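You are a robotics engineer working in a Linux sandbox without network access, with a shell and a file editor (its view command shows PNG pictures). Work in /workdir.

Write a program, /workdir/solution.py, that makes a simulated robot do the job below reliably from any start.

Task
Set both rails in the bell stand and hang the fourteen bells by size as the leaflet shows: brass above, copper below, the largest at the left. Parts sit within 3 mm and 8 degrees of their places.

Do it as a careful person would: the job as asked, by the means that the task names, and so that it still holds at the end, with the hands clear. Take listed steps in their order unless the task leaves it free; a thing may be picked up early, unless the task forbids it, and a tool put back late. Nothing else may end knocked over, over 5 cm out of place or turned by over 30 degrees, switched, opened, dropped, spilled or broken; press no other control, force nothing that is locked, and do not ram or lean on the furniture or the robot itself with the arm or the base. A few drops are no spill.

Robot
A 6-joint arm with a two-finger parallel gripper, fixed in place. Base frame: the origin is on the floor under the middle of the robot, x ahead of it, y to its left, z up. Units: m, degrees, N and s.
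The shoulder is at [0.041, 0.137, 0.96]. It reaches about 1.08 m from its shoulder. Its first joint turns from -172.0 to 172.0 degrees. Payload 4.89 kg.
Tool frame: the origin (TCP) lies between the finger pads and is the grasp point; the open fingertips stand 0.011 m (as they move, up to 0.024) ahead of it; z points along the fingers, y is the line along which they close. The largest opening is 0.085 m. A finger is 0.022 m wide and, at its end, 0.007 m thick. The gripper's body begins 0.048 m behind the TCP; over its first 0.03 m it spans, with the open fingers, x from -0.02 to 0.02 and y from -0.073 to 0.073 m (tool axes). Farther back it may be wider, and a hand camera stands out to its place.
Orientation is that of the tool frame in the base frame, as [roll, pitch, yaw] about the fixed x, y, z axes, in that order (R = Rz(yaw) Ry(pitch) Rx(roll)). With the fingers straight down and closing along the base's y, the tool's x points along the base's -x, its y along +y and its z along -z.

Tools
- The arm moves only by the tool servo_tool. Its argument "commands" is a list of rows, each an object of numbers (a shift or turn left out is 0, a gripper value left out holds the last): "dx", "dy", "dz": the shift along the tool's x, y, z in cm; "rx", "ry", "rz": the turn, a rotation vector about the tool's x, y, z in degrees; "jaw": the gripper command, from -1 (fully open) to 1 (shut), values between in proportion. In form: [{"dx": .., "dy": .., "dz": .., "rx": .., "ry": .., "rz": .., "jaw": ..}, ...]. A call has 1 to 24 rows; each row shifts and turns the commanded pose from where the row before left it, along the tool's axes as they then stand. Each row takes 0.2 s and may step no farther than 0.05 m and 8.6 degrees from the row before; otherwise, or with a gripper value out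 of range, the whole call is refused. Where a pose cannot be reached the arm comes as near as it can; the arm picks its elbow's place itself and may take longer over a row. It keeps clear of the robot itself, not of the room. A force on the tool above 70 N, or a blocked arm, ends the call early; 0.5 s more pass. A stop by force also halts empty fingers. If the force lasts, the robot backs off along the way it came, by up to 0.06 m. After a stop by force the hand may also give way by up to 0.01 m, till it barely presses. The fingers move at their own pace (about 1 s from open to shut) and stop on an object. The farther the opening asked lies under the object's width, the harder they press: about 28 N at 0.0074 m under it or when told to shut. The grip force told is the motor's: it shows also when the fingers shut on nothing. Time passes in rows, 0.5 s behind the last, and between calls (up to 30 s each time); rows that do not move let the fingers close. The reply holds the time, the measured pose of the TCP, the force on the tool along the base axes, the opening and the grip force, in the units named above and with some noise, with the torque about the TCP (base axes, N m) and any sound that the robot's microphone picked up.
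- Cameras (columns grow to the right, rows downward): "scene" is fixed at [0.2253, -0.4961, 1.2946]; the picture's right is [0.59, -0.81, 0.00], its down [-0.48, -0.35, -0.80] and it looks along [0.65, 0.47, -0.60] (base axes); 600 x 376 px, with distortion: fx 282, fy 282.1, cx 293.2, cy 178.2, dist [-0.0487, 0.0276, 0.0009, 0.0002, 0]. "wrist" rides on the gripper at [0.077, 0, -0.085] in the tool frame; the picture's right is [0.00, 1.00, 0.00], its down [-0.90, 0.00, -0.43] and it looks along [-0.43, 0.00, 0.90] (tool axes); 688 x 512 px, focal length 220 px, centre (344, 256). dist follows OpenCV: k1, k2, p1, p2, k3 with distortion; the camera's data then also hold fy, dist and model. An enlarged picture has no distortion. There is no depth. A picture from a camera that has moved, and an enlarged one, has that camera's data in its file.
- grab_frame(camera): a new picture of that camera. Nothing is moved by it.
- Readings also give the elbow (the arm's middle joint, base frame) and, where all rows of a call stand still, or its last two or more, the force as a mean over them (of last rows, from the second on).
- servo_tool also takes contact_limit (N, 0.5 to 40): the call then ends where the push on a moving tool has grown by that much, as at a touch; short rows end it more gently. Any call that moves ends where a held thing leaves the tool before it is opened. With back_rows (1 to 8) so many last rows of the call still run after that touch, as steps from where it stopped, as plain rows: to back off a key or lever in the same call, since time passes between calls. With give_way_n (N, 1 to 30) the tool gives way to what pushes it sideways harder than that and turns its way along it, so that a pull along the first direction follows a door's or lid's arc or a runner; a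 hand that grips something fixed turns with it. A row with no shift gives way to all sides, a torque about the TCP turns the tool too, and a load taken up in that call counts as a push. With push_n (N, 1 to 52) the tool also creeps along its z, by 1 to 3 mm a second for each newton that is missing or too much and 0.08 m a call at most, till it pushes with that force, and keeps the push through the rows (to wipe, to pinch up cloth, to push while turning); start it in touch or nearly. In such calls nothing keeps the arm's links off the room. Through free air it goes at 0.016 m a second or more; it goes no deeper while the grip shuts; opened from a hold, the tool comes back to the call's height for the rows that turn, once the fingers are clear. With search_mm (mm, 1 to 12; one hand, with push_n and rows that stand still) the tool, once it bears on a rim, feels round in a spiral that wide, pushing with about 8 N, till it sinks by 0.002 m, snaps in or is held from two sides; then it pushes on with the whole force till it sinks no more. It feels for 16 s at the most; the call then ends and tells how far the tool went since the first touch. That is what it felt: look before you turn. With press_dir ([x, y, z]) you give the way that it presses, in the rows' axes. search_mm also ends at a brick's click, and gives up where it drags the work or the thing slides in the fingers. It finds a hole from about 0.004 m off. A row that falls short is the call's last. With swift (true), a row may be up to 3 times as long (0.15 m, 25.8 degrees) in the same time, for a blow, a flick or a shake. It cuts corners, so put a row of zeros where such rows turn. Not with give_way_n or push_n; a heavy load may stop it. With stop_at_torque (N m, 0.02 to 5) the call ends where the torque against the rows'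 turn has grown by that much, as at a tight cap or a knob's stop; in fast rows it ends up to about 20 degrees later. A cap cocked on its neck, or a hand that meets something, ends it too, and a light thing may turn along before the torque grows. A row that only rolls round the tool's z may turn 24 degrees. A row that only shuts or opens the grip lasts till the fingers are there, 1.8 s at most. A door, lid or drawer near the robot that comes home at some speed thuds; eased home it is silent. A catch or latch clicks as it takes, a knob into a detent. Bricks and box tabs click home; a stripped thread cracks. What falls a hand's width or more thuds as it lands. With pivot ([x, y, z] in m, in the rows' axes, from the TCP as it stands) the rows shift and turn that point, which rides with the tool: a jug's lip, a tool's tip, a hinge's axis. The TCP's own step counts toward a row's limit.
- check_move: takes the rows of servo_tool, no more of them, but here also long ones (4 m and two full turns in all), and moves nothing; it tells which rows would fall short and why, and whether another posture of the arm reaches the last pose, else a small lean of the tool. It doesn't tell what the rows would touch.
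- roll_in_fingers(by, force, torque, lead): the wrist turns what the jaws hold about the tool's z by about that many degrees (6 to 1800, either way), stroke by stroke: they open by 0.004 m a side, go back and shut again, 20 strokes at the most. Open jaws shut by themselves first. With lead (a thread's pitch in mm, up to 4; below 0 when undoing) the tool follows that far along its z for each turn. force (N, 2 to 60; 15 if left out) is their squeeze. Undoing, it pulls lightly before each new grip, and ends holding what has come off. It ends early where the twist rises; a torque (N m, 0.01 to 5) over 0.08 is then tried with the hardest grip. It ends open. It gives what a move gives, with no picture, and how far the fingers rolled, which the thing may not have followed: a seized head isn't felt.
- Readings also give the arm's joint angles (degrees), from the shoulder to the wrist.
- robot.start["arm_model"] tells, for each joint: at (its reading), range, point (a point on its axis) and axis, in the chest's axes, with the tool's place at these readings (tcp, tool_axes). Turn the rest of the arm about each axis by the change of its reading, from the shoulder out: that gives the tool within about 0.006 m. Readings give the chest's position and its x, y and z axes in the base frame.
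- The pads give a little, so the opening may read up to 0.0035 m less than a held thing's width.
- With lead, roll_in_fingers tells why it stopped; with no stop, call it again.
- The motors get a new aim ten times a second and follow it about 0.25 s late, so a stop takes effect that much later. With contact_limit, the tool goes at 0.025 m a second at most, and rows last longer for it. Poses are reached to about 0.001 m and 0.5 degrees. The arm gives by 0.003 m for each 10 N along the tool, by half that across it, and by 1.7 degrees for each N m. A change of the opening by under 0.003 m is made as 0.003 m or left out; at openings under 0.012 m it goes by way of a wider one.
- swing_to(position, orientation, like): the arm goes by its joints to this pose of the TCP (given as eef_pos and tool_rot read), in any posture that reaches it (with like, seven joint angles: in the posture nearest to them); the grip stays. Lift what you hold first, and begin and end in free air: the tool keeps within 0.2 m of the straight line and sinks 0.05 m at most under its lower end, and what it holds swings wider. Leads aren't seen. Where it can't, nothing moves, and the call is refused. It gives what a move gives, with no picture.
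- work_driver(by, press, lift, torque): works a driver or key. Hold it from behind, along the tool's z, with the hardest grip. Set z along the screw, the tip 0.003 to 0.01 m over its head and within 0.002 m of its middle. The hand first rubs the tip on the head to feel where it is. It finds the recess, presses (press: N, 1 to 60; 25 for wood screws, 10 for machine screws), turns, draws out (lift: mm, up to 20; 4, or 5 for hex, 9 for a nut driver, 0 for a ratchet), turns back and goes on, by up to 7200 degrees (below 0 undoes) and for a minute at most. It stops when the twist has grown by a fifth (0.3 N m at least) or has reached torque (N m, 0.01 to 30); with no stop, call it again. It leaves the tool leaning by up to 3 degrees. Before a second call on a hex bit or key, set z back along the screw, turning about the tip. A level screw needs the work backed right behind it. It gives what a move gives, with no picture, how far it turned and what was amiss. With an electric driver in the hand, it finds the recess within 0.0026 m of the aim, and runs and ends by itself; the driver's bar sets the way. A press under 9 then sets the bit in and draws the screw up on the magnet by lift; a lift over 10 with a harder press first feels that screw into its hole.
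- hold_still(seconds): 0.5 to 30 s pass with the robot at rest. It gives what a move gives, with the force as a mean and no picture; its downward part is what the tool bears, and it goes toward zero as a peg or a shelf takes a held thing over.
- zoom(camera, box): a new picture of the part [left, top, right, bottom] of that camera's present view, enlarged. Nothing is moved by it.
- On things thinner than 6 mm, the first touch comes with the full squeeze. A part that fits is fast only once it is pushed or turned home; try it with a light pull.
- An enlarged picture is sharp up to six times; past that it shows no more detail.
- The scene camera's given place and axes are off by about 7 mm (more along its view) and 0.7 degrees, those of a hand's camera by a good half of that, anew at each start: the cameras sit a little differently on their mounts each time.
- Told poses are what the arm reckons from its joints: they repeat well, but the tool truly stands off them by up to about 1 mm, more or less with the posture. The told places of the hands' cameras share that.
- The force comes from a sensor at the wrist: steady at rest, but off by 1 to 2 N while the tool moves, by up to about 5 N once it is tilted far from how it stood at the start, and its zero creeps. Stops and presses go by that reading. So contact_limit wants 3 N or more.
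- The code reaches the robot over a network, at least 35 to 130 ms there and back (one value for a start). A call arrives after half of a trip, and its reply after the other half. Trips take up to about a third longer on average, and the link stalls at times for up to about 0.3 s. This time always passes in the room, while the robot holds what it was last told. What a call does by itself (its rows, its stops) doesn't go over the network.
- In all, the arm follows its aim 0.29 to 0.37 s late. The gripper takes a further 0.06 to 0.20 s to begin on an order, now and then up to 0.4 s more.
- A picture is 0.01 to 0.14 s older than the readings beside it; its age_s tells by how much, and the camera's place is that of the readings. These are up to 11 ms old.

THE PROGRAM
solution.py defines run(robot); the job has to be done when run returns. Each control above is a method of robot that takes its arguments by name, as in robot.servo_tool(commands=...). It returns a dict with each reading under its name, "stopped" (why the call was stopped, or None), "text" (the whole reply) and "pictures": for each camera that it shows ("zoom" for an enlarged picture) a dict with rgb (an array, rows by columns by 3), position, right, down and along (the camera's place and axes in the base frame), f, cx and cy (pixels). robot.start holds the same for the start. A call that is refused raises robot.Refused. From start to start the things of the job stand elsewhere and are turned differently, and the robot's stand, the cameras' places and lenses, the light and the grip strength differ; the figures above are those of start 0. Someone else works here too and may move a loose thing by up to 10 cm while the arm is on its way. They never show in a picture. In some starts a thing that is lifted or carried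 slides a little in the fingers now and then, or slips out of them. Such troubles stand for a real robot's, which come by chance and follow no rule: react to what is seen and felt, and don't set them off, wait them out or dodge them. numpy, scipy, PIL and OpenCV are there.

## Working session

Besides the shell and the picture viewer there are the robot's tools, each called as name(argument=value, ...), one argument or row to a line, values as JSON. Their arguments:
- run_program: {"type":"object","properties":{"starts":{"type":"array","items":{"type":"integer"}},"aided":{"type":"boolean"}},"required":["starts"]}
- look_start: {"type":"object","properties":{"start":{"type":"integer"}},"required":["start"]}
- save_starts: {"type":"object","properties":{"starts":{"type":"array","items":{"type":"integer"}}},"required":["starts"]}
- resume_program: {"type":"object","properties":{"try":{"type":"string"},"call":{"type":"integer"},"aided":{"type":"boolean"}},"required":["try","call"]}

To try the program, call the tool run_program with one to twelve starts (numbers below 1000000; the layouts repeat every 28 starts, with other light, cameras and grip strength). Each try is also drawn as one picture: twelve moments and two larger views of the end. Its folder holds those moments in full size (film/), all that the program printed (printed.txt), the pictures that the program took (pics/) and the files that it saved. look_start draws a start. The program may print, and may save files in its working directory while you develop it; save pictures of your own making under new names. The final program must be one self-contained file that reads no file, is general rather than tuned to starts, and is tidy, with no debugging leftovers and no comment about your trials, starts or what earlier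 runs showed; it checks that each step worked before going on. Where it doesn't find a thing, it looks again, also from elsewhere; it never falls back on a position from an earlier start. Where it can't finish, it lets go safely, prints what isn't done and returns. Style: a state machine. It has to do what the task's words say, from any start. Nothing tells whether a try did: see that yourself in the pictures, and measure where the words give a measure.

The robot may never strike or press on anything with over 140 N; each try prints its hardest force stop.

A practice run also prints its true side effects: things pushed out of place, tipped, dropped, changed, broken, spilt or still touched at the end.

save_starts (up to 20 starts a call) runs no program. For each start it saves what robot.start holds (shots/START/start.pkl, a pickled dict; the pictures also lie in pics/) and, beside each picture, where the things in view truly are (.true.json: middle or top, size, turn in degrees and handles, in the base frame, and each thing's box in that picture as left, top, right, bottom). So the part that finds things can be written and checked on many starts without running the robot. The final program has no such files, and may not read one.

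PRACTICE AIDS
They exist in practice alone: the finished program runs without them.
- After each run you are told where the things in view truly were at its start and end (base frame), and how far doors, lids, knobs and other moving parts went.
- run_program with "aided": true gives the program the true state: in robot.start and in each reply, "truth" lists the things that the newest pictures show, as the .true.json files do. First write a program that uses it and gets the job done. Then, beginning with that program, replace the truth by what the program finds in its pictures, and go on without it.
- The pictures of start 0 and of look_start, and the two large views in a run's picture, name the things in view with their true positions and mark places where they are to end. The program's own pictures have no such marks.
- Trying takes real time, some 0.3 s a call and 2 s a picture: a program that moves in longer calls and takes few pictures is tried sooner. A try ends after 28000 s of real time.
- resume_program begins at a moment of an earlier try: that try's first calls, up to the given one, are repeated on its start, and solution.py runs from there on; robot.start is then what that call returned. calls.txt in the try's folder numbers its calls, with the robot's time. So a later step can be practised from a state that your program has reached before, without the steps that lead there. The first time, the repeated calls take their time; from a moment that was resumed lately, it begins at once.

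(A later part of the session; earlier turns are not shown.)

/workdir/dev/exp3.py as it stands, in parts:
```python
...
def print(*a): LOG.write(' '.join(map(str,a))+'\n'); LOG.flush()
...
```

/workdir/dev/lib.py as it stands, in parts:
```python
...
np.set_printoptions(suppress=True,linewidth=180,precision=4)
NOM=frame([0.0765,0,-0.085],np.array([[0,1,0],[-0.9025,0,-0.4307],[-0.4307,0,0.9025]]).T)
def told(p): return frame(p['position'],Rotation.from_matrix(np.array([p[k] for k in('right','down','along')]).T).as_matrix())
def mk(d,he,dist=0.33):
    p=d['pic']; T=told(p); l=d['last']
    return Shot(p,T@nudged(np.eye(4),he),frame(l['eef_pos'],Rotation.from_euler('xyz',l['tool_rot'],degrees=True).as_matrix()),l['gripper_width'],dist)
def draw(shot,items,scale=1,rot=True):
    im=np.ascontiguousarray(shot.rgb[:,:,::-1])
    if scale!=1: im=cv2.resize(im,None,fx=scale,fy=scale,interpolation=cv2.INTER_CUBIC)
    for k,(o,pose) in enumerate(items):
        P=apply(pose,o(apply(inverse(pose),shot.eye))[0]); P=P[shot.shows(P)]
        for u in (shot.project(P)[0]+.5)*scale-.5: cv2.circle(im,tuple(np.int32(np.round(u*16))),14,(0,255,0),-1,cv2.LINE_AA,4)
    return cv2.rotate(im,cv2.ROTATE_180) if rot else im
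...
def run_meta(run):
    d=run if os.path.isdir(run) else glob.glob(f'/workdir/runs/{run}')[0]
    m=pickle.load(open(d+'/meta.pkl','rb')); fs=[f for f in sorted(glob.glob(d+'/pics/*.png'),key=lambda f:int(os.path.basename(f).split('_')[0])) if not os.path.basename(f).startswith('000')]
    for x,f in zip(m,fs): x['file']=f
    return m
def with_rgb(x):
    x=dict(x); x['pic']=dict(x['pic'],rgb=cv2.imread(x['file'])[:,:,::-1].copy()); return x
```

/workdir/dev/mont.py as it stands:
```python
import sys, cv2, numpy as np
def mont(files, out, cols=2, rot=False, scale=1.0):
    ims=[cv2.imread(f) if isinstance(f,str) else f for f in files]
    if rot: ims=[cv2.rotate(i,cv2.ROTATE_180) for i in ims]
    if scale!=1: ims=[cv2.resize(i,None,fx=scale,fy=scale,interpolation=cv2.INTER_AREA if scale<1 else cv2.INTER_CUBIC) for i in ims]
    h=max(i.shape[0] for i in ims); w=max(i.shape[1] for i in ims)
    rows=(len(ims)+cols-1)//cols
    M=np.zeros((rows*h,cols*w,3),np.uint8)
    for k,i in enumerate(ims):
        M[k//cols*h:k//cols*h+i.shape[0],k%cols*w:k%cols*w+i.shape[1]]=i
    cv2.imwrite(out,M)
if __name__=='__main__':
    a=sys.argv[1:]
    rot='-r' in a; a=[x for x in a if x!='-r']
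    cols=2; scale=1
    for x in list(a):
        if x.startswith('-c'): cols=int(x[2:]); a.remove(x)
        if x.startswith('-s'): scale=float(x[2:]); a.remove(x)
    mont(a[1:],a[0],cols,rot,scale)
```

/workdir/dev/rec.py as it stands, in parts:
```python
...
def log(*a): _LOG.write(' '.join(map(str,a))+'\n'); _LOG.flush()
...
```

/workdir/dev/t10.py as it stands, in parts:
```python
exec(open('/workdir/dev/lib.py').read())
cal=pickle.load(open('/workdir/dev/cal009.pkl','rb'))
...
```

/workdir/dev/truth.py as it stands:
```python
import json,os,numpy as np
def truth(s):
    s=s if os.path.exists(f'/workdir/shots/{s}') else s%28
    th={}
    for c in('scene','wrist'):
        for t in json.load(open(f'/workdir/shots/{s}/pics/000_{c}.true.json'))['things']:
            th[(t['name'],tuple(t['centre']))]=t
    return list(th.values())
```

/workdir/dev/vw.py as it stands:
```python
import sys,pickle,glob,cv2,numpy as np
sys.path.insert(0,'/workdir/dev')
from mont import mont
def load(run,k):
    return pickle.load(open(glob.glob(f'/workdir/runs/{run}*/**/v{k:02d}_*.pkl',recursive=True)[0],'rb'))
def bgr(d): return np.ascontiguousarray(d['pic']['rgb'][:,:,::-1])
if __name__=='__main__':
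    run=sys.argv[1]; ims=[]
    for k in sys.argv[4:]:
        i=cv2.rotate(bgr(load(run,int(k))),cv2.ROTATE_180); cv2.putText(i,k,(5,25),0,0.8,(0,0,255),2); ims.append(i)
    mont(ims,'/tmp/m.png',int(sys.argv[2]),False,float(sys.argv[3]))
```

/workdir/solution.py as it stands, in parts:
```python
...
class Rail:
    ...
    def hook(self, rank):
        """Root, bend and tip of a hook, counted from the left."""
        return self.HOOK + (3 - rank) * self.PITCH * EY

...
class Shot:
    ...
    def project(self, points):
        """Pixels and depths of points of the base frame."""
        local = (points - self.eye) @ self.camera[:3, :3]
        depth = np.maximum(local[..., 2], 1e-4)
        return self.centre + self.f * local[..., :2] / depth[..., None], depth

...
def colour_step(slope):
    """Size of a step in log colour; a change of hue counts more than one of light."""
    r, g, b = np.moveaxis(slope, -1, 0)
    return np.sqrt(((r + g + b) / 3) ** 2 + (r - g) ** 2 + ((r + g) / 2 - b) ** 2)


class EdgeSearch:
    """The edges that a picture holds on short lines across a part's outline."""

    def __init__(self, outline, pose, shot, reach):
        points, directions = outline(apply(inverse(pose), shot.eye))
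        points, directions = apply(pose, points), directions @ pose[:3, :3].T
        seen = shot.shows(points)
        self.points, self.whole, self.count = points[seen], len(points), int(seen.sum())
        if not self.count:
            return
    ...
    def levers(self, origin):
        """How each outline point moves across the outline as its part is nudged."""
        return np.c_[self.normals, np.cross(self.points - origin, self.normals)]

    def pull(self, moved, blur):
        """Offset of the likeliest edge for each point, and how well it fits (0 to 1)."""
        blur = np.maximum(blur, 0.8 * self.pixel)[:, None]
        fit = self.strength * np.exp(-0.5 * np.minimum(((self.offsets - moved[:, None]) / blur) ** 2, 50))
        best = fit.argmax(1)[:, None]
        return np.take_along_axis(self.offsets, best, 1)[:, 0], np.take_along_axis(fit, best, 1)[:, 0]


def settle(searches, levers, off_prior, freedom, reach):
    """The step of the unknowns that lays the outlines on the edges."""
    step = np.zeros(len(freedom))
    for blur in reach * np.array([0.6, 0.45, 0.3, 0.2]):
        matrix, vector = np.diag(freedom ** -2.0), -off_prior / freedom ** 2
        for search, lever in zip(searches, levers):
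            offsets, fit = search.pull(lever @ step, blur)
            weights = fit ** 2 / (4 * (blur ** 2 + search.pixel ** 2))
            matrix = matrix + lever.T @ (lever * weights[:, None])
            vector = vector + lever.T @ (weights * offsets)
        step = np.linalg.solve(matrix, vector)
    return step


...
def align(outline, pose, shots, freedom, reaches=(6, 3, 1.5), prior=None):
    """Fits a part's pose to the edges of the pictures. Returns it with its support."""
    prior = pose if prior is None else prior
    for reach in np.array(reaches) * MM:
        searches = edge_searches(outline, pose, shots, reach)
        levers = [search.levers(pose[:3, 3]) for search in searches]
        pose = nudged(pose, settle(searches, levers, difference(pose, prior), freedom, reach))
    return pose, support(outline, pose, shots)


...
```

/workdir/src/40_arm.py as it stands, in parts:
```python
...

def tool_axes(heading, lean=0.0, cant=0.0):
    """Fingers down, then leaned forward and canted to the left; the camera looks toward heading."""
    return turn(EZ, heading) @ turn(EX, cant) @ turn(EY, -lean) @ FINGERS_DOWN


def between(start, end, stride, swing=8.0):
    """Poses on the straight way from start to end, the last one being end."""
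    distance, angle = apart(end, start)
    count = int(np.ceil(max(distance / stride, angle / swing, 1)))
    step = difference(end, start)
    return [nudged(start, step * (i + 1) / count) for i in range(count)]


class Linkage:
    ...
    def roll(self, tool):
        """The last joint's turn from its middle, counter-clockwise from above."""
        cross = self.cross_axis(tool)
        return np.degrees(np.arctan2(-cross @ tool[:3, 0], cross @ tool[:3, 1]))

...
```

View /tmp/a.png

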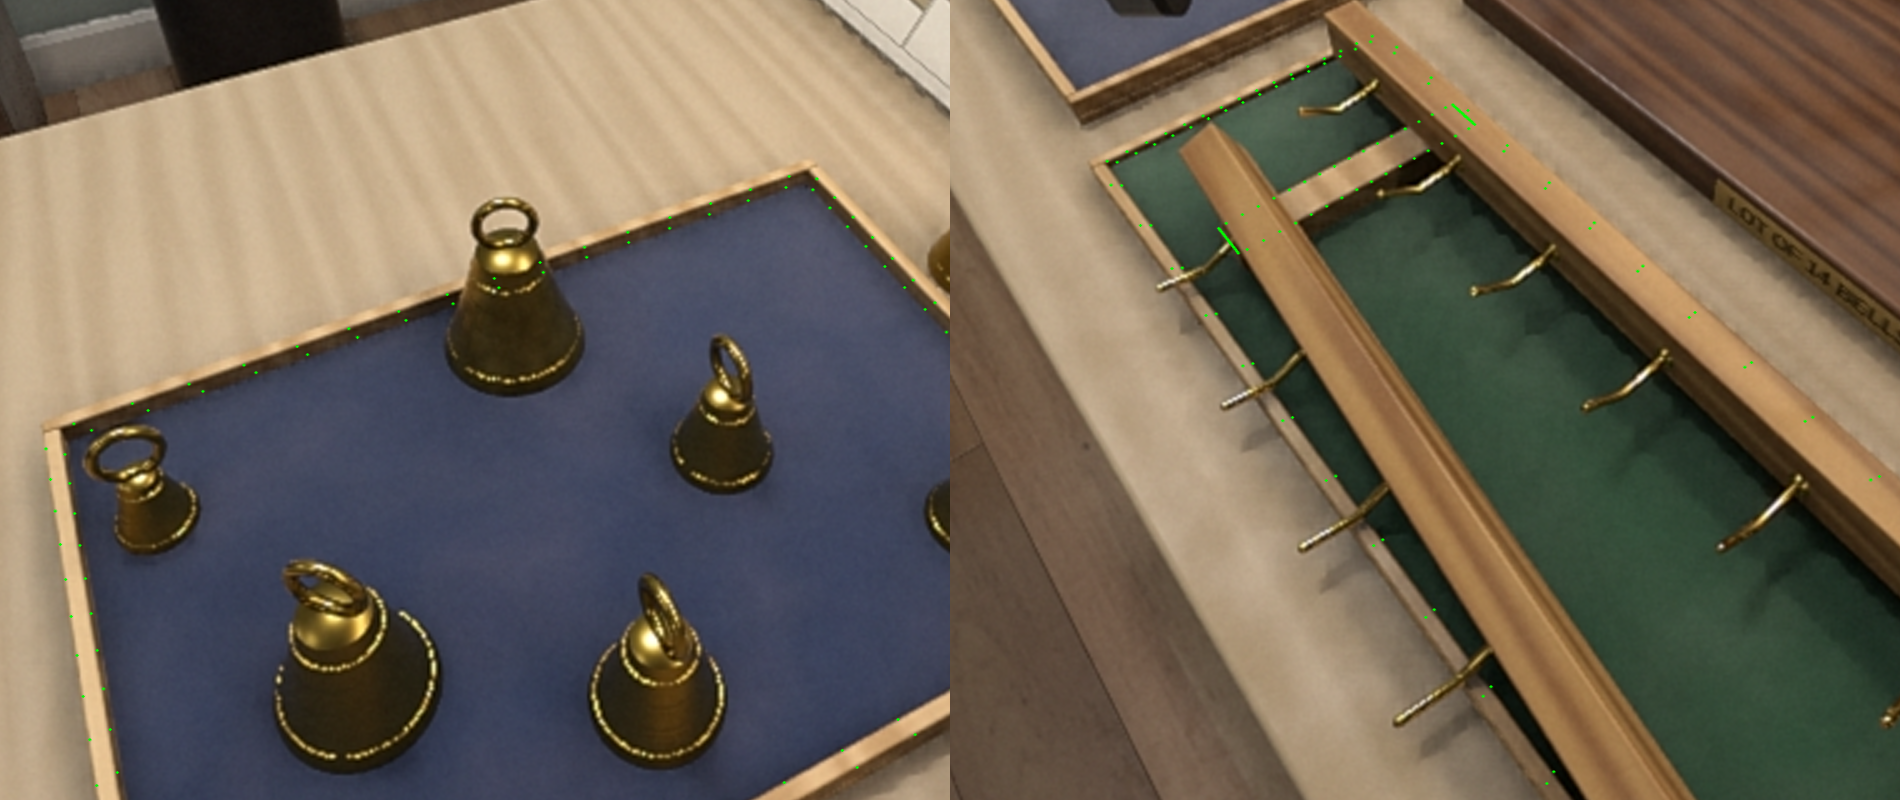

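```bash
cd /workdir; cp -r src /tmp/src_old; cat > src/10_geometry.py <<'EOF'
import itertools
from dataclasses import dataclass

import cv2
import numpy as np
from scipy import ndimage
from scipy.optimize import linear_sum_assignment
from scipy.spatial.transform import Rotation

MM = 0.001
EX, EY, EZ = np.eye(3)


# ------------------------------------------------------------------ geometry

def unit(v):
    return v / (np.linalg.norm(v, axis=-1, keepdims=True) + 1e-12)


def turn(axis, degrees):
    return cv2.Rodrigues(np.radians(degrees) * np.asarray(axis, float))[0]


def frame(position=(0, 0, 0), axes=None):
    pose = np.eye(4)
    pose[:3, 3] = position
    if axes is not None:
        pose[:3, :3] = axes
    return pose


def inverse(pose):
    return frame(-pose[:3, :3].T @ pose[:3, 3], pose[:3, :3].T)


def apply(pose, points):
    return np.asarray(points, float) @ pose[:3, :3].T + pose[:3, 3]


def shifted(pose, by):
    """The pose moved along the base axes."""
    return frame(by) @ pose


def nudged(pose, step):
    """The pose moved by step[:3] and turned about its origin by step[3:] (base axes)."""
    return frame(pose[:3, 3] + step[:3], cv2.Rodrigues(step[3:])[0] @ pose[:3, :3])


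def difference(pose, other):
    """The step that nudges other into pose."""
    spin = Rotation.from_matrix(pose[:3, :3] @ other[:3, :3].T).as_rotvec()
    return np.r_[pose[:3, 3] - other[:3, 3], spin]


def apart(pose, other):
    """Distance and angle (degrees) between two poses."""
    cosine = ((pose[:3, :3] * other[:3, :3]).sum() - 1) / 2
    return np.linalg.norm(pose[:3, 3] - other[:3, 3]), np.degrees(np.arccos(np.clip(cosine, -1, 1)))


def within(pose, other, mm, degrees):
    distance, angle = apart(pose, other)
    return distance <= mm * MM and angle <= degrees


def bearing(v):
    return np.degrees(np.arctan2(v[1], v[0]))


def angle_between(a, b):
    return np.degrees(np.arccos(np.clip(unit(a) @ unit(b), -1, 1)))


def wrapped(degrees, period=360.0):
    return (degrees + period / 2) % period - period / 2


def leeway(shift_mm, turn_degrees):
    """How far a pose may be off: three shifts and three turns."""
    return np.r_[np.broadcast_to(shift_mm, 3) * MM, np.radians(np.broadcast_to(turn_degrees, 3))]


def grid(x, y, z, step):
    """Points at even steps between three pairs of limits, all given in mm."""
    ticks = [np.arange(low, high + 1e-6, by) for (low, high), by in zip((x, y, z), np.broadcast_to(step, 3))]
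    return np.stack(np.meshgrid(*ticks, indexing="ij"), axis=-1).reshape(-1, 3) * MM


def around(half, step):
    """A grid that reaches so far to either side of the origin."""
    return grid(*[(-h, h) for h in np.broadcast_to(half, 3)], step)


def box(x, y, z):
    """Lower and upper corner of a box that is given by three spans in mm."""
    return np.sort(np.array([x, y, z], float), axis=1).T * MM


def box_corners(boxes):
    sides = np.array(list(itertools.product((0, 1), repeat=3)))
    return boxes[:, sides, range(3)].reshape(-1, 3)


def box_edges(corners, axes=(0, 1, 2)):
    lines = []
    for axis in axes:
        for sides in itertools.product((0, 1), repeat=2):
            lines.append([corners[np.insert(sides, axis, end), range(3)] for end in (0, 1)])
    return lines


class Boxes:
    """Boxes in space, from pairs of a pose and the boxes that are square to it."""

    def __init__(self, *groups):
        self.axes = np.array([pose[:3, :3] for pose, boxes in groups for _ in boxes], np.float32).T
        self.half = np.float32(np.concatenate([boxes[:, 1] - boxes[:, 0] for _, boxes in groups]).T[:, None] / 2)
        self.middle = np.float32(np.concatenate(
            [boxes.mean(1) + pose[:3, 3] @ pose[:3, :3] for pose, boxes in groups]).T[:, None])

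    def local(self, points):
        """Coordinates by axis, point and box."""
        return np.float32(points) @ self.axes - self.middle

    def gap(self, points):
        """Distance of each point to the nearest box, below zero inside one."""
        out = abs(self.local(points)) - self.half
        return (np.sqrt((np.maximum(out, 0) ** 2).sum(0)) + np.minimum(out.max(0), 0)).min(1)

    def hide(self, eye, points, grow):
        """Which points the boxes, grown by so much, hide from the eye."""
        start = self.local(eye[None])
        rays = self.local(points) - start
        rays[rays == 0] = 1e-9
        middle, spread = -start / rays, (self.half + grow) / abs(rays)
        enter, leave = (middle - spread).max(0), (middle + spread).min(0)
        return ((enter < leave) & (enter < 1) & (leave > 0)).any(1)


def along_lines(lines, spacing):
    """Evenly spread points on straight lines, and the lines' directions there."""
    lines = np.asarray(lines, float)
    spans = lines[:, 1] - lines[:, 0]
    lengths = np.linalg.norm(spans, axis=1) + 1e-12
    ends = np.cumsum(lengths)
    marks = np.arange(spacing / 2, ends[-1] - 1e-9, spacing)
    which = np.searchsorted(ends, marks)
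    short = (ends[which] - marks) / lengths[which]
    return lines[which, 1] - spans[which] * short[:, None], unit(spans[which])


def joined(*outlines):
    return tuple(np.concatenate(part) for part in zip(*outlines))


def wire_outline(eye, core, directions, radius):
    """Both visible borders of a round wire."""
    across = radius * unit(np.cross(directions, core - eye))
    return np.r_[core + across, core - across], np.r_[directions, directions]
EOF
cat > src/20_parts.py <<'EOF'


# ------------------------------------------------------------------ the hand

FULL_OPENING = 85 * MM
FINGERS_DOWN = np.diag([-1.0, 1.0, -1.0])


def tool_axes(heading, lean=0.0, cant=0.0):
    """Fingers down, then leaned forward and canted to the left; the camera looks toward heading."""
    return turn(EZ, heading) @ turn(EX, cant) @ turn(EY, -lean) @ FINGERS_DOWN


def fingertip(opening):
    """How far the fingertips stand ahead of the TCP; they swing on links."""
    return np.sqrt((57.15 * MM) ** 2 - (opening / 2 - 4.9 * MM) ** 2) - 32.9 * MM


def hand_boxes(opening):
    """Fingers, links, body, and last the camera, in the tool frame."""
    half, tip = opening / 2 / MM, fingertip(opening) / MM
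    boxes = []
    for side in (1, -1):
        boxes += [box((-11, 11), (side * half, side * (half + 7.5)), (tip - 38, tip - 2)),
                  box((-9, 9), (side * half, side * (half + 7.5)), (tip - 10, tip)),
                  box((-8, 8), (side * (half + 2), side * (half + 14)), (tip - 45, tip - 8)),
                  box((-19, 19), (side * (half + 1), side * (half + 17)), (tip - 64, tip - 40)),
                  box((-13, 13), (side * (half + 2), side * (half + 34)), (tip - 64, tip - 42)),
                  box((-19, 19), (side * 7, side * (half + 18)), (-75, tip - 60)),
                  box((-14, 14), (side * 7, side * (45 + 0.6 * half)), (-60, tip - 58))]
    boxes += [box((-20, 20), (-64 - 0.22 * half, 64 + 0.22 * half), (-100, -50)),
              box((-39, 39), (-43, 43), (-200, -86)),
              box((-56, -30), (-20, 20), (-127, -87)),
              box((30, 100), (-16, 16), (-126, -78))]
    return np.array(boxes)


class Pads:
    """The borders of both finger pads that the wrist camera sees against the room."""

    def __init__(self, opening):
        half, tip = opening / 2 / MM, fingertip(opening) / MM
        lines = np.array([[(-11, half, tip - 24), (-11, half, tip - 4)],
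                          [(-7.5, half, tip), (7.5, half, tip)],
                          [(10.2, half + 1, tip - 1.6), (10.2, half + 6.5, tip - 1.6)]]) * MM
        self.edges = along_lines(np.r_[lines, lines * (1, -1, 1)], 0.5 * MM)
        self.solids = hand_boxes(opening)[:-1]

    def outline(self, eye):
        return self.edges


# ------------------------------------------------------------------ the parts

class Part:
    """A thing made of boxes. In its own frame x points to the back and y to the left."""

    def __init__(self, name, solids, edges):
        self.name, self.solids, self.edges = name, np.array(solids), edges
        self.shape = Boxes((np.eye(4), self.solids))
        self.skin = np.r_[along_lines([line for solid in solids for line in box_edges(solid)], 6 * MM)[0],
                          box_corners(self.solids)]

    def unhidden(self, eye, points, directions):
        seen = ~self.shape.hide(eye, points, -0.2 * MM)
        return points[seen], directions[seen]

    def outline(self, eye):
        """The edge points that can be seen from the eye, with the edges' directions."""
        return self.unhidden(eye, *self.edges)


class Tray(Part):
    """Origin: on the table under the middle."""

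    FELT = 6.0

    def __init__(self, name, x, y, rim, height, battens=()):
        solids = [box((-x, x), (-y, y), (0, self.FELT)), *battens]
        for side in (1, -1):
            solids += [box((side * x, side * (x - rim)), (-y, y), (0, height)),
                       box((-x, x), (side * y, side * (y - rim)), (0, height))]
        borders = [box((-x + inset, x - inset), (-y + inset, y - inset), (0, height)) for inset in (0, rim)]
        tops = [line for solid in (*borders, *battens) for line in box_edges(solid, axes=[0, 1])
                if line[0][2] == solid[1, 2]]
        super().__init__(name, solids, along_lines(tops, 8 * MM))


class Stand(Part):
    """Origin: on the table under the middle of the board."""

    BOARD = box((-71, 71), (-219.1, 219.1), (2, 20))
    POSTS = {"brass": (50.4, 211.2), "copper": (-14.6, 111.2)}     # x and top, mm
    SLOT_DEPTH = 26.2

    def __init__(self):
        solids, shafts, crowns = [self.BOARD], [], []
        for (x, top), side in itertools.product(self.POSTS.values(), (1, -1)):
            floor = top - self.SLOT_DEPTH
            inner, end, lip, outer = (side * y for y in (191.3, 205.4, 208.5, 212.4))
            solids.append(box((x - 14.8, x + 14.8), (inner, outer), (20, floor)))
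            shafts += box_edges(solids[-1], axes=[2])
            solids.append(box((x - 15.4, x + 15.4), (end, outer), (floor, top - 4.5)))
            solids.append(box((x - 15.4, x + 15.4), (lip, outer), (floor, top)))
            crowns += [[(x - 15.4, y, top), (x + 15.4, y, top)] for y in (lip, outer)]
            for way in (1, -1):
                wall, rim, face = (x + way * d for d in (8.3, 11.3, 15.4))
                solids.append(box((wall, face), (inner, end), (floor, top - 4.5)))
                solids.append(box((rim, face), (inner, end), (floor, top)))
                crowns += [[(at, inner, top), (at, end, top)] for at in (rim, face)]
                crowns += [[(face, y, floor), (face, y, top)] for y in (inner, outer)]
                crowns += [[(rim, inner, top), (face, inner, top)],
                           [(face, lip, top), (face, outer, top)],
                           [(wall, inner, floor), (wall, inner, top - 4.5)]]
        super().__init__("the stand", solids, joined(
            along_lines(box_edges(self.BOARD), 8 * MM), along_lines(shafts, 6 * MM),
            along_lines(np.array(crowns) * MM, 2 * MM)))

    def seat(self, metal):
        """Where the rail for this metal's bells belongs."""
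        x, top = self.POSTS[metal]
        return frame(np.array([x, 0, top - self.SLOT_DEPTH]) * MM + Rail.BAR[1, 2] * EZ)


class Rail(Part):
    """Origin: the middle of the bar. The hooks point to the front."""

    BAR = box((-7.9, 7.9), (-204.8, 204.8), (-10.9, 10.9))
    HOOK = np.array([(-8, 0, -1.6), (-26.2, 0, -4.3), (-41.2, 0, 3.2)]) * MM       # root, bend, tip
    HOOK_RADIUS = 1.5 * MM
    PITCH = 55.5 * MM
    HOOKS = HOOK + np.arange(3, -4, -1)[:, None, None] * PITCH * EY                # from the left
    middle = np.zeros(3)

    def __init__(self):
        super().__init__("a rail", [self.BAR], joined(along_lines(box_edges(self.BAR, axes=[1]), 12 * MM),
                                                      along_lines(box_edges(self.BAR, axes=[0, 2]), 3 * MM)))
        self.wires = along_lines([hook[i:i + 2] for hook in self.HOOKS for i in (0, 1)], 3 * MM)
        self.skin = np.concatenate([self.skin, self.HOOKS[:, 2] - self.HOOK_RADIUS * EX] +
                                   [self.wires[0] + self.HOOK_RADIUS * way for way in (EY, -EY, EZ, -EZ)])

    def outline(self, eye):
        _, bends, tips = self.HOOKS.transpose(1, 0, 2)
        across = unit(np.cross(tips - bends, tips - eye))
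        caps = tips + self.HOOK_RADIUS * unit(np.cross(tips - eye, across))
        return self.unhidden(eye, *joined(self.edges, wire_outline(eye, *self.wires, self.HOOK_RADIUS),
                                          (caps, across)))


class Bell:
    """Origin: the middle of the ring. x goes through the ring, the body hangs along -z."""

    RING, WIRE = 8.9 * MM, 1.7 * MM

    def __init__(self, metal, rank):
        self.metal, self.rank = metal, rank
        self.name = f"{metal} bell {rank + 1}"
        self.size = ((48 if metal == "brass" else 46) - 4 * rank) * MM
        height = 0.95 * self.size
        self.drop = height + 10.5 * MM          # from the ring's middle to the mouth
        self.middle = (0.45 * height - self.drop) * EZ
        if metal == "brass":
            angles = np.radians(np.arange(0, 360, 10))
            section = np.c_[np.cos(angles), np.sin(angles)] * self.size / 2
            profile = [(1.01, 0.0), (0.97, 0.06), (0.5, 0.82), (0.43, 0.93), (0.12, 1.0)]
        else:
            section = np.array([(1, 1), (-1, 1), (-1, -1), (1, -1)]) * (0.7, 1) * self.size / 2
            profile = [(1.015, 0.0), (0.62, 0.91), (0.56, 1.0)]
        levels = np.array([np.c_[section * wide, np.full(len(section), high * height - self.drop)]
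                           for wide, high in profile])
        self.body = levels.reshape(-1, 3)
        core = np.r_[0.55 * section.max(0), 0.42 * height]
        self.solids = np.array([[self.middle - core, self.middle + core]])
        angles = np.radians(np.arange(-60, 241, 12))
        self.ring = self.RING * np.c_[0 * angles, np.cos(angles), np.sin(angles)]
        self.ring_directions = np.c_[0 * angles, -np.sin(angles), np.cos(angles)]
        loops = [low + (high - low) * share for low, high in zip(levels, levels[1:])
                 for share in np.linspace(0, 1, int((high - low)[0, 2] / (6 * MM)) + 1, endpoint=False)]
        lines = np.concatenate([np.stack([loop, np.roll(loop, 1, axis=0)], 1) for loop in (*loops, levels[-1])])
        self.skin = np.r_[along_lines(lines, 5 * MM)[0], self.ring * (1 + self.WIRE / self.RING)]

    def body_outline(self, eye):
        sight = unit(self.middle - eye)
        side = unit(np.cross(sight, (0.3, 0.5, 0.1)))
        rays = self.body - eye
        flat = np.c_[rays @ side, rays @ np.cross(sight, side)] / (rays @ sight)[:, None]
        rim = self.body[cv2.convexHull(np.float32(flat * 1000), returnPoints=False)[:, 0]]
        return along_lines(np.stack([rim, np.roll(rim, -1, axis=0)], axis=1), self.drop / 24)

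    def ring_outline(self, eye):
        points, directions = wire_outline(eye, self.ring, self.ring_directions, self.WIRE)
        cores = self.ring - eye
        missed_by = (cores ** 2).sum(1) - (unit(points - eye) @ cores.T) ** 2
        seen = missed_by.min(1) > (0.9 * self.WIRE) ** 2
        return points[seen], directions[seen]

    def outline(self, eye):
        return joined(self.body_outline(eye), self.ring_outline(eye))


METALS = ("brass", "copper")
STAND = Stand()
RAILS = [Rail(), Rail()]
BELLS = [Bell(metal, rank) for metal in METALS for rank in range(7)]
BELL_TRAYS = [Tray("a bell tray", 142.5, 97.5, 5, 13.6) for _ in METALS]
RAIL_TRAY = Tray("the rail tray", 66.5, 215, 4, 8.2, [box((-45, 59), (y - 8, y + 8), (6, 18)) for y in (140, -140)])
EOF
cat > src/30_vision.py <<'EOF'


# ------------------------------------------------------------------ pictures

DIRECTIONS = 12


def sample(image, pixels):
    return cv2.remap(image, np.float32(pixels), None, cv2.INTER_LINEAR)


def colour_step(slope):
    """Size of a step in log colour; a change of hue counts more than one of light."""
    r, g, b = np.moveaxis(slope, -1, 0)
    return np.sqrt(((r + g + b) / 3) ** 2 + (r - g) ** 2 + ((r + g) / 2 - b) ** 2)


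def edge_strength(gx, gy, nx, ny):
    """0 to 1: how plainly the slopes tell of an edge with that normal."""
    strength = np.maximum(colour_step(gx * nx + gy * ny) - colour_step(gx * ny - gy * nx), 0)
    return strength / (strength + 0.03)


class Shot:
    """A picture of the wrist camera, with the poses of camera and tool and the distance of its subject."""

    def __init__(self, picture, camera, tool, opening, distance):
        rgb = np.float32(picture["rgb"])
        self.f = float(picture["f"])
        self.centre = np.array([picture["cx"], picture["cy"]]) - 0.5
        self.size = np.array(rgb.shape[1::-1])
        self.camera, self.tool, self.distance = camera, tool, distance
        self.pads = Pads(opening)
        self.log = np.log(cv2.GaussianBlur(rgb, (0, 0), 0.8) + 16)
        self.slopes = [cv2.Sobel(self.log, cv2.CV_32F, *order, scale=0.125) for order in ((1, 0), (0, 1))]
        self.spread = {}
        self.set_screens({})

    @property
    def eye(self):
        return self.camera[:3, 3]

    def set_screens(self, poses):
        """Tells which parts, besides the hand, may stand in the way."""
        self.screens, self.screens_for = {self.pads: self.tool, **poses}, {}

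    def project(self, points):
        """Pixels and depths of points of the base frame."""
        local = (points - self.eye) @ self.camera[:3, :3]
        depth = np.maximum(local[..., 2], 1e-4)
        return self.centre + self.f * local[..., :2] / depth[..., None], depth

    def shows(self, points, part=None):
        """Which points are in the picture and not hidden by anything but the part itself."""
        if part not in self.screens_for:
            others = [(pose, other.solids) for other, pose in self.screens.items() if other is not part]
            self.screens_for[part] = Boxes(*others) if others else None
        pixels, _ = self.project(points)
        seen = ((pixels > 2) & (pixels < self.size - 3)).all(1)
        if self.screens_for[part]:
            seen[seen] = ~self.screens_for[part].hide(self.eye, points[seen], 0.8 * MM)
        return seen

    def outline(self, part, pose):
        """The points of a part's outline that are in view, and the outline's normals there."""
        points, directions = part.outline(apply(inverse(pose), self.eye))
        points, directions = apply(pose, points), directions @ pose[:3, :3].T
        seen = self.shows(points, part)
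        return points[seen], unit(np.cross(directions[seen], points[seen] - self.eye))

    def spread_edges(self, radius):
        """For each of a few directions, a map of the edges within so many pixels."""
        if radius not in self.spread:
            discs = [cv2.getStructuringElement(cv2.MORPH_ELLIPSE, (2 * r + 1,) * 2) for r in (radius // 2, radius)]
            maps = []
            for angle in np.float32(np.arange(DIRECTIONS) * np.pi / DIRECTIONS):
                edges = np.uint8(127 * edge_strength(*self.slopes, np.cos(angle), np.sin(angle)) ** 2)
                maps.append(np.pad(sum(cv2.dilate(edges, disc) for disc in discs)[1:-1, 1:-1], 1))
            self.spread[radius] = np.array(maps)
        return self.spread[radius]

    def stands_out(self, points):
        """0 to 1: how much the colour at each point differs from that all around it."""
        shrink = min(self.distance / self.f / (2.5 * MM), 1)
        small = cv2.resize(self.log, None, fx=shrink, fy=shrink, interpolation=cv2.INTER_AREA)
        ground = cv2.medianBlur(np.uint8(45 * small), 37) / np.float32(45)
        contrast = np.minimum(colour_step(small - ground) / 0.5, 1)
        pixels = (self.project(points)[0] + 0.5) * shrink - 0.5
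        return ndimage.map_coordinates(cv2.GaussianBlur(contrast, (0, 0), 1), pixels.T[::-1], order=1)


def scan(part, pose, shots, offsets, tolerance, most):
    """A rough score for a part at the pose, shifted by each of the offsets."""
    total, count = np.zeros(len(offsets)), 0
    for shot in shots:
        points, normals = shot.outline(part, pose)
        some = slice(None, None, len(points) // most + 1)
        axes = shot.camera[:3, :3]
        direction = np.int32(np.round(bearing((normals[some] @ axes).T) * DIRECTIONS / 180)) % DIRECTIONS
        x, y, z = np.float32((points[some] - shot.eye) @ axes).T[:, None] + np.float32(offsets @ axes).T[..., None]
        scale = shot.f / np.maximum(z, 0.01)
        column, row = (np.int32(np.clip(side * scale + np.float32(centre + 0.5), 0, int(size) - 1))
                       for side, centre, size in zip((x, y), shot.centre, shot.size))
        radius = int(np.clip(round(tolerance * MM * shot.f / shot.distance), 1, 24))
        total += shot.spread_edges(radius)[direction, row, column].sum(1)
        count += len(direction)
    return total / 255 / max(count, most * len(shots) / 2)


def best_guesses(part, poses, shots, offsets, tolerance, most=60):
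    """Each of the poses at its best offset, with its score; the best comes first."""
    guesses = []
    for pose in poses:
        scores = scan(part, pose, shots, offsets, tolerance, most)
        guesses.append((scores.max(), shifted(pose, offsets[scores.argmax()])))
    return sorted(guesses, key=lambda guess: -guess[0])


class EdgeSearch:
    """The edges that a picture holds on short lines across a part's outline."""

    def __init__(self, part, pose, shot, reach):
        self.points, self.normals = shot.outline(part, pose)
        self.count = len(self.points)
        if not self.count:
            return
        pixels, depth = shot.project(self.points)
        flat = (self.normals @ shot.camera[:3, :3])[:, :2]
        self.pixel = depth / shot.f * np.linalg.norm(flat, axis=1)        # metres to a pixel
        flat = unit(flat)[:, None]
        span = int(np.clip(reach / np.median(self.pixel), 3, 60))
        steps = np.arange(-span - 1, span + 2)
        slopes = [sample(slope, pixels[:, None] + steps[:, None] * flat) for slope in shot.slopes]
        strength = edge_strength(*slopes, np.float32(flat[..., :1]), np.float32(flat[..., 1:]))
        before, here, after = strength[:, :-2], strength[:, 1:-1], strength[:, 2:]
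        peaks = np.where((here > before) & (here >= after), here, 0)
        exact = steps[1:-1] + 0.5 * np.clip((after - before) / np.maximum(2 * here - before - after, 1e-6), -1, 1)
        best = np.argsort(-peaks, axis=1)[:, :6]
        self.strength = np.take_along_axis(peaks, best, 1)
        self.offsets = np.take_along_axis(exact, best, 1) * self.pixel[:, None]

    def levers(self, origin):
        """How each outline point moves across the outline as its part is nudged."""
        return np.c_[self.normals, np.cross(self.points - origin, self.normals)]

    def pull(self, moved, blur):
        """Offset of the likeliest edge for each point, and how well it fits (0 to 1)."""
        blur = np.maximum(blur, 0.8 * self.pixel)[:, None]
        fit = self.strength * np.exp(-0.5 * np.minimum(((self.offsets - moved[:, None]) / blur) ** 2, 50))
        best = (fit * self.strength ** np.clip(blur / self.pixel[:, None] - 1, 0, 2)).argmax(1)[:, None]
        return np.take_along_axis(self.offsets, best, 1)[:, 0], np.take_along_axis(fit, best, 1)[:, 0]


def settle(searches, levers, off_prior, freedom, reach):
    """The step of the unknowns that lays the outlines on the edges."""
    step = np.zeros(len(freedom))
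    for blur in reach * np.array([0.6, 0.45, 0.3, 0.2]):
        matrix, vector = np.diag(freedom ** -2.0), -off_prior / freedom ** 2
        for search, lever in zip(searches, levers):
            offsets, fit = search.pull(lever @ step, blur)
            weights = fit ** 2 / (4 * (blur ** 2 + search.pixel ** 2))
            matrix = matrix + lever.T @ (lever * weights[:, None])
            vector = vector + lever.T @ (weights * offsets)
        step = np.linalg.solve(matrix, vector)
    return step


@dataclass
class Fit:
    """A part's pose with its support: 0 to 1, how well the pictures bear it out."""

    pose: np.ndarray
    support: float


def align(part, pose, shots, freedom, reaches=(5, 3, 1.5), prior=None, slack=0.25):
    """Fits a part's pose to the edges of the pictures.

    The camera's place is a little off in each picture, so each may shift by itself (slack, mm).
    """
    prior = pose if prior is None else prior
    slips = np.zeros((len(shots), 3))
    freedom = np.r_[freedom, np.full(slips.size, slack * MM)]

    def searches_within(reach):
        searches = [EdgeSearch(part, shifted(pose, slip), shot, reach) for shot, slip in zip(shots, slips)]
        return {index: search for index, search in enumerate(searches) if search.count}

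    for reach in np.array(reaches) * MM:
        searches = searches_within(reach)
        levers = [np.c_[search.levers(pose[:3, 3]), np.kron(np.eye(len(shots))[index], search.normals)]
                  for index, search in searches.items()]
        step = settle(searches.values(), levers, np.r_[difference(pose, prior), slips.ravel()], freedom, reach)
        pose, slips = nudged(pose, step[:6]), slips + step[6:].reshape(-1, 3)
    fits = [search.pull(np.zeros(search.count), 0.5 * MM)[1] for search in searches_within(1.5 * MM).values()]
    return Fit(pose, sum(fit.sum() for fit in fits) / max(sum(map(len, fits)), 30 * len(shots)))


def best_fit(fits):
    return max(fits, key=lambda fit: fit.support)


def calibrate(stand, shots, pad_shot):
    """Fits the stand's pose together with the way the camera sits on its mount.

    The shots are corrected in place. Returns the stand's pose and the correction.
    """
    prior, correction = stand, np.eye(4)
    freedom = np.r_[leeway(20, (0.02, 0.02, 5)), leeway(4, 0.6)]
    for reach in np.array([12, 9, 6, 6, 4, 3, 2, 1.5]) * MM:
        sights = [(1, shot, EdgeSearch(STAND, stand, shot, reach)) for shot in shots]
        if reach < 7 * MM:
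            sights.append((0, pad_shot, EdgeSearch(pad_shot.pads, pad_shot.tool, pad_shot, reach / 2)))
        searches, levers = [], []
        for on_stand, shot, search in sights:
            if search.count:
                on_camera = search.levers(shot.eye).reshape(-1, 2, 3) @ shot.camera[:3, :3]
                levers.append(np.c_[on_stand * search.levers(stand[:3, 3]), -on_camera.reshape(-1, 6)])
                searches.append(search)
        off_prior = np.r_[difference(stand, prior), difference(correction, np.eye(4))]
        step = settle(searches, levers, off_prior, freedom, reach)
        stand, change = nudged(stand, step[:6]), nudged(np.eye(4), step[6:])
        correction = correction @ change
        for shot in (*shots, pad_shot):
            shot.camera = shot.camera @ change
    return stand, correction
EOF
cat > src/35_finding.py <<'EOF'


# ------------------------------------------------------------------ finding things

def blobs(shots, middle, half):
    """Places on the table round the middle where something bell-sized stands out in all pictures."""
    step = 4
    points = middle + grid((-half, half), (-half, half), (8, 56), step)
    votes, voters = np.zeros(len(points)), np.zeros(len(points))
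    for shot in shots:
        seen = np.concatenate([shot.shows(some) for some in np.array_split(points, 40)])
        votes += seen * np.log(shot.stands_out(points) + 0.02)
        voters += seen
    side = int(round(np.sqrt(len(points) / 13)))
    solid = np.where(voters > 1, np.exp(2 * votes / np.maximum(voters, 1)), 0).reshape(side, side, -1)
    solid = ndimage.gaussian_filter(solid, 7 / step, mode="constant")
    peaks = np.flatnonzero((solid == ndimage.maximum_filter(solid, (7, 7, 13))) & (solid > 0.08))
    order = np.argsort(-solid.ravel()[peaks])
    return points[peaks[order]], solid.ravel()[peaks[order]]
EOF
python - <<'EOF'
p='/workdir/src/40_arm.py'; s=open(p).read()
a=s.index('def tool_axes'); b=s.index('def between')
s=s[:a]+s[b:]
open(p,'w').write(s)
p='/workdir/dev/lib.py'; s=open(p).read()
s=s.replace("P=apply(pose,o(apply(inverse(pose),shot.eye))[0]); P=P[shot.shows(P)]","P=shot.outline(o,pose)[0]")
s=s.replace("NOM=frame([0.0765,0,-0.085]","NOM=frame([0.0768,0,-0.0847]").replace("frame(l['eef_pos'],Rotation.from_euler('xyz',l['tool_rot'],degrees=True).as_matrix()),l['gripper_width'],dist)","T@inverse(NOM),l['gripper_width'],dist)")
s+='''
def which(t):
    m=t['name'].split()[0]; r=int(round(((48 if m=='brass' else 47)-max(t['size'][:2])*1000)/4)); return BELLS[r+7*(m!='brass')]
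'''
open(p,'w').write(s)
EOF
cat > dev/t11.py <<'EOF'
exec(open('/workdir/dev/lib.py').read())
cal=pickle.load(open('/workdir/dev/cal009.pkl','rb'))
for st in (6,9,18,21,23,25):
    m=run_meta(f'009_start{st}'); S,he=cal[st]
    for tag,y in (('brass',.36),('copper',-.36),('brass2',.36),('copper2',-.36),('mid',0)):
        xs=[x for x in m if x['tag']==tag]; sh=[mk(with_rgb(x),he) for x in xs]; c=apply(S,[-0.09,y,0]); t0=time.time()
        for s in sh: s.set_screens({STAND:S})
        P,v=blobs(sh,c,200); T={tuple(t['centre']):t for x in xs for t in x['truth'] if t['name'].endswith('bell') and abs(t['centre']-c)[:2].max()<0.2}
        r=[]
        for t in T.values():
            d=np.linalg.norm((P-t['centre'])[:,:2],axis=1); i=d.argmin(); r.append((int(i),int(d[i]*1000),t['tilt']))
        print(st,tag,len(P),round(time.time()-t0,1),sorted(r))
print(list(T.values())[:3])
EOF
python dev/t11.py
```

```text
6 brass 24 0.2 [(0, 2, 0), (1, 2, 0), (2, 0, 0), (3, 7, 0), (4, 3, 0), (8, 3, 0), (9, 2, 0)]
6 copper 20 0.2 [(0, 6, 0), (1, 3, 0), (2, 5, 0), (3, 3, 0), (5, 2, 0), (8, 4, 0)]
6 brass2 22 0.2 [(0, 2, 0), (1, 3, 0), (2, 7, 0), (4, 13, 96), (7, 2, 0)]
6 copper2 16 0.2 [(0, 6, 0), (1, 12, 100), (4, 2, 0), (7, 2, 0)]
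6 mid 30 0.2 [(0, 10, 17), (0, 37, 0), (8, 9, 100), (12, 14, 98)]
9 brass 23 0.2 [(0, 1, 0), (1, 2, 0), (2, 0, 0), (3, 1, 0), (5, 2, 0), (9, 1, 0), (14, 11, 0)]
9 copper 26 0.2 [(0, 2, 0), (1, 7, 0), (3, 3, 0), (4, 7, 0), (5, 5, 0), (9, 2, 0)]
9 brass2 17 0.2 [(0, 1, 0), (0, 49, 96), (1, 14, 105), (1, 25, 0), (9, 11, 0)]
9 copper2 24 0.2 [(0, 2, 0), (1, 15, 109), (2, 4, 0), (4, 5, 0)]
9 mid 27 0.2 [(1, 17, 101), (13, 30, 100), (13, 34, 100), (17, 34, 103)]
18 brass 27 0.2 [(0, 0, 0), (1, 1, 0), (2, 4, 0), (4, 2, 0), (6, 2, 0), (11, 2, 0), (13, 13, 93)]
18 copper 20 0.2 [(0, 4, 0), (1, 3, 0), (2, 3, 0), (3, 2, 0), (6, 2, 0), (8, 1, 0)]
18 brass2 24 0.2 [(0, 1, 0), (1, 18, 108), (2, 4, 0), (5, 2, 0), (8, 2, 0), (12, 13, 93)]
18 copper2 19 0.2 [(0, 11, 100), (1, 4, 0), (3, 5, 0), (4, 1, 0)]
18 mid 31 0.2 [(2, 15, 102), (14, 18, 100), (15, 18, 100)]
21 brass 23 0.2 [(0, 2, 0), (1, 2, 0), (2, 2, 0), (3, 1, 0), (4, 3, 0), (6, 3, 0), (9, 2, 0)]
21 copper 22 0.2 [(0, 4, 0), (1, 4, 0), (2, 3, 0), (3, 4, 0), (5, 3, 0), (10, 2, 0)]
21 brass2 24 0.2 [(0, 2, 0), (1, 3, 0), (2, 2, 0), (5, 3, 0), (9, 2, 0)]
21 copper2 20 0.2 [(0, 4, 0), (1, 8, 100), (2, 1, 0), (6, 3, 0)]
21 mid 32 0.2 [(2, 16, 37), (3, 18, 51), (12, 10, 62), (20, 14, 94)]
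23 brass 22 0.2 [(0, 1, 0), (1, 0, 0), (2, 1, 0), (3, 6, 0), (4, 3, 0), (5, 2, 0), (6, 3, 0)]
23 copper 20 0.2 [(0, 5, 0), (1, 4, 0), (3, 1, 0), (4, 2, 0), (5, 0, 0), (6, 1, 0)]
23 brass2 23 0.2 [(0, 2, 0), (1, 3, 0), (2, 8, 105), (3, 3, 0), (4, 3, 0)]
23 copper2 18 0.2 [(0, 5, 0), (1, 11, 100), (2, 13, 52), (4, 0, 0)]
23 mid 26 0.2 [(0, 19, 66), (3, 11, 132), (8, 10, 100), (8, 19, 71)]
25 brass 27 0.2 [(0, 1, 0), (1, 1, 0), (2, 2, 0), (4, 4, 0), (5, 4, 0), (7, 3, 0), (10, 3, 0)]
25 copper 17 0.2 [(0, 4, 0), (1, 3, 0), (2, 4, 0), (3, 3, 0), (5, 2, 0), (6, 1, 0)]
25 brass2 28 0.2 [(0, 1, 0), (1, 7, 0), (2, 8, 0), (4, 3, 0), (5, 6, 0), (11, 3, 0)]
25 copper2 17 0.2 [(0, 17, 95), (1, 8, 0), (2, 11, 0), (3, 4, 0)]
25 mid 28 0.2 [(1, 3, 0), (2, 32, 104), (16, 15, 100)]
[{'name': 'brass cone bell', 'centre': [0.891, 0.128, 0.792], 'size': [0.044, 0.046, 0.063], 'yaw': -84.0, 'tilt': 0, 'foot_top_z': [0.76, 0.823]}, {'name': 'copper cow bell', 'centre': [0.83, 0.062, 0.753], 'size': [0.039, 0.028, 0.057], 'yaw': -170.0, 'tilt': 104, 'foot_top_z': [0.726, 0.781]}, {'name': 'copper cow bell', 'centre': [0.836, -0.038, 0.745], 'size': [0.027, 0.019, 0.046], 'yaw': 151.0, 'tilt': 100, 'foot_top_z': [0.732, 0.759]}]
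```

```bash
cd /workdir; cat > src/35_finding.py <<'EOF'


# ------------------------------------------------------------------ finding things

def blobs(shots, middle, half):
    """Places on the table round the middle where something stands out in all pictures, the plainest first."""
    step = 4
    points = middle + grid((-half, half), (-half, half), (8, 56), step)
    votes, voters = np.zeros(len(points)), np.zeros(len(points))
    for shot in shots:
        seen = np.concatenate([shot.shows(some) for some in np.array_split(points, 40)])
        votes += seen * np.log(shot.stands_out(points) + 0.02)
        voters += seen
    side = 2 * half // step + 1
    solid = np.where(voters > 1, np.exp(2 * votes / np.maximum(voters, 1)), 0).reshape(side, side, -1)
    solid = ndimage.gaussian_filter(solid, 7 / step, mode="constant").ravel()
    points = points[np.argsort(-solid)[:(solid > 0.12).sum()]]
    while len(points):
        yield points[0]
        points = points[np.hypot(*(points - points[0]).T[:2]) > 18 * MM]


def attitudes(bell, fallen):
    """Ways in which a bell may stand, or lie when it has fallen."""
    if not fallen:
        return [turn(EZ, yaw) for yaw in range(0, 180, 45 if bell.metal == "brass" else 20)]
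    return [turn(EZ, heading) @ turn(EY, tilt) @ turn(EZ, roll)
            for tilt, step in ((25, 60), (50, 30), (77, 24), (102, 18), (130, 30))
            for heading in range(0, 360, step) for roll in range(0, 180, 45)]


def bells_at(spot, bells, shots, fallen):
    """Fits for those of the bells that might be at the spot."""
    guesses = []
    for bell in bells:
        poses = [frame(spot - axes @ bell.middle, axes) for axes in attitudes(bell, fallen)]
        best = best_guesses(bell, poses, shots, around(12, 3), 2.5)[:6 if fallen else 1]
        guesses += [(score, pose, bell) for score, pose in best]
    fits = {}
    least = max(0.3, 0.8 * max(score for score, _, _ in guesses))
    for score, pose, bell in guesses:
        if score > least:
            fit = align(bell, pose, shots, leeway(8, 30 if fallen else (1, 1, 30)), (5, 4, 3, 1.5))
            fit.score = score
            fits[bell] = best_fit([fit, fits.get(bell, fit)])
    return fits
EOF
cat > dev/t12.py <<'EOF'
exec(open('/workdir/dev/lib.py').read())
cal=pickle.load(open('/workdir/dev/cal009.pkl','rb'))
for st in (6,9,18,21,23,25):
    m=run_meta(f'009_start{st}'); S,he=cal[st]
    for tag,y in (('brass',.36),('copper',-.36)):
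        xs=[x for x in m if x['tag']==tag]; sh=[mk(with_rgb(x),he) for x in xs]; c=apply(S,[-0.09,y,0]); t0=time.time()
        for s in sh: s.set_screens({STAND:S})
        T=list({tuple(t['centre']):t for x in xs for t in x['truth'] if t['name'].endswith('bell')}.values()); got=[]; r=[]; fa=[]
        for p in blobs(sh,c,200):
            if any(np.hypot(*(p-q)[:2])<rad for q,rad in got): continue
            f=bells_at(p,[b for b in BELLS if b.metal==tag],sh,False)
            if not f: fa.append(0); continue
            o=sorted(f,key=lambda b:-f[b].support); b=o[0]; q=apply(f[b].pose,b.middle)
            t=min(T,key=lambda t:np.hypot(*(q-t['centre'])[:2])); d=np.hypot(*(q-t['centre'])[:2])
            if d<0.015 and t['tilt']==0: r.append(f"{b.rank}{'' if b is which(t) else '!!'}:{f[b].score:.2f}/{f[b].support:.2f}/{f[o[1]].support if len(o)>1 else 0:.2f}/{wrapped(bearing(f[b].pose[:3,0])-t['yaw']-90,180):.0f}/{(f[b].pose[2,3]-b.drop-t['foot_top_z'][0])*1000:.1f}"); got.append((q,b.size/2+0.012))
            else: fa.append(round(float(f[b].support),2))
        print(st,tag,round(time.time()-t0,1),' '.join(r),len(fa),sorted(fa)[::-1][:4],flush=True)
EOF
python dev/t12.py
```

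```text
6 brass 13.3 0:0.75/0.59/0.54/1/0.7 1!!:0.72/0.57/0.51/0/0.5 3!!:0.76/0.61/0.48/-1/1.5 2:0.74/0.60/0.43/-0/0.5 4:0.76/0.60/0.57/-0/0.7 6:0.74/0.60/0.38/1/0.6 5!!:0.75/0.63/0.60/0/0.3 5!!:0.43/0.19/0.19/-54/-10.4 124 [0.37, 0.35, 0.33, 0.32]
6 copper 22.3 0:0.71/0.63/0.41/-0/0.6 1:0.67/0.57/0.35/-1/0.3 2:0.59/0.60/0.36/-0/0.1 3:0.69/0.60/0.40/-0/0.5 4:0.69/0.59/0.31/0/0.5 5:0.66/0.64/0.39/-1/0.4 2!!:0.34/0.26/0.26/47/-21.9 105 [0.57, 0.57, 0.52, 0.33]
9 brass 11.3 0:0.72/0.56/0.50/2/-0.8 1!!:0.70/0.57/0.55/1/-0.6 2:0.72/0.51/0.41/5/-0.1 3!!:0.73/0.53/0.48/0/-0.6 4:0.75/0.59/0.53/-1/-0.2 5!!:0.75/0.57/0.55/1/-0.3 6:0.54/0.56/0.43/-1/-2.0 100 [0.36, 0.34, 0.33, 0.32]
9 copper 26.6 0:0.65/0.57/0.41/1/-0.2 4:0.69/0.45/0.37/-3/1.0 3:0.63/0.53/0.32/0/-0.9 2:0.66/0.51/0.37/-0/-1.3 1:0.58/0.55/0.46/1/-1.8 5:0.60/0.52/0.32/0/-0.7 1!!:0.38/0.31/0.28/88/-3.2 121 [0.51, 0.51, 0.4, 0.39]
18 brass 13.3 0:0.71/0.59/0.54/3/0.6 1!!:0.76/0.62/0.53/0/0.4 2:0.75/0.64/0.53/1/0.4 3!!:0.75/0.61/0.54/1/0.2 5!!:0.74/0.59/0.59/1/4.9 5!!:0.76/0.64/0.61/-1/-0.3 119 [0.34, 0.34, 0.31, 0.31]
18 copper 21.4 0:0.69/0.62/0.41/0/-0.1 1:0.63/0.57/0.35/-0/-0.6 2:0.67/0.61/0.40/-1/-0.3 3:0.71/0.64/0.42/1/-0.4 4:0.65/0.61/0.43/-0/-1.3 5:0.66/0.58/0.37/1/-1.0 92 [0.58, 0.58, 0.58, 0.47]
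21 brass 13.2 0:0.77/0.56/0.51/-2/0.7 1!!:0.74/0.56/0.48/1/0.9 2:0.74/0.60/0.51/1/0.4 3!!:0.69/0.57/0.38/-1/0.7 4:0.72/0.57/0.55/-1/0.8 6!!:0.71/0.55/0.54/-0/4.2 6:0.69/0.58/0.39/-0/1.0 112 [0.36, 0.33, 0.3, 0.29]
21 copper 23.5 0:0.69/0.60/0.39/1/-0.1 2:0.61/0.59/0.36/-0/-0.4 1:0.62/0.56/0.45/1/-1.5 3:0.66/0.58/0.33/1/-0.4 4:0.67/0.60/0.40/1/-0.2 5:0.61/0.62/0.39/0/-0.5 4!!:0.32/0.25/0.18/-3/20.4 99 [0.69, 0.58, 0.56, 0.36]
23 brass 12.6 0:0.71/0.58/0.49/-1/0.4 1!!:0.75/0.60/0.53/1/0.3 3!!:0.71/0.56/0.49/1/-0.2 2:0.74/0.59/0.44/-1/-0.7 4:0.74/0.58/0.56/-0/0.2 6:0.71/0.53/0.36/-1/-0.8 5!!:0.74/0.59/0.55/-0/-0.6 6:0.58/0.34/0.28/50/-15.6 112 [0.39, 0.38, 0.37, 0.33]
23 copper 23.7 0:0.68/0.60/0.40/0/-0.1 2:0.61/0.59/0.35/-1/-0.6 3:0.67/0.60/0.41/0/-0.5 1:0.57/0.56/0.38/-1/-0.5 4:0.67/0.56/0.36/0/0.1 5:0.61/0.56/0.36/-1/-0.7 5:0.33/0.22/0.21/3/15.5 4!!:0.43/0.25/0.22/-4/19.8 98 [0.59, 0.59, 0.39, 0.37]
25 brass 14.6 0:0.77/0.64/0.55/1/-0.3 1!!:0.76/0.66/0.57/1/-0.1 3!!:0.74/0.62/0.57/1/-0.2 2:0.76/0.65/0.57/-0/-0.8 4:0.75/0.67/0.63/1/-0.4 5!!:0.77/0.68/0.61/0/-0.7 6:0.73/0.59/0.42/-0/-0.7 3!!:0.36/0.23/0.22/14/-12.7 111 [0.36, 0.36, 0.35, 0.32]
25 copper 23.0 0:0.70/0.63/0.39/0/-0.9 2:0.68/0.65/0.39/-0/-1.0 4:0.69/0.59/0.36/0/-1.1 1:0.64/0.61/0.46/-0/-1.1 3:0.66/0.64/0.43/-0/-1.0 5:0.61/0.64/0.38/1/-1.1 103 [0.56, 0.56, 0.52, 0.41]
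```

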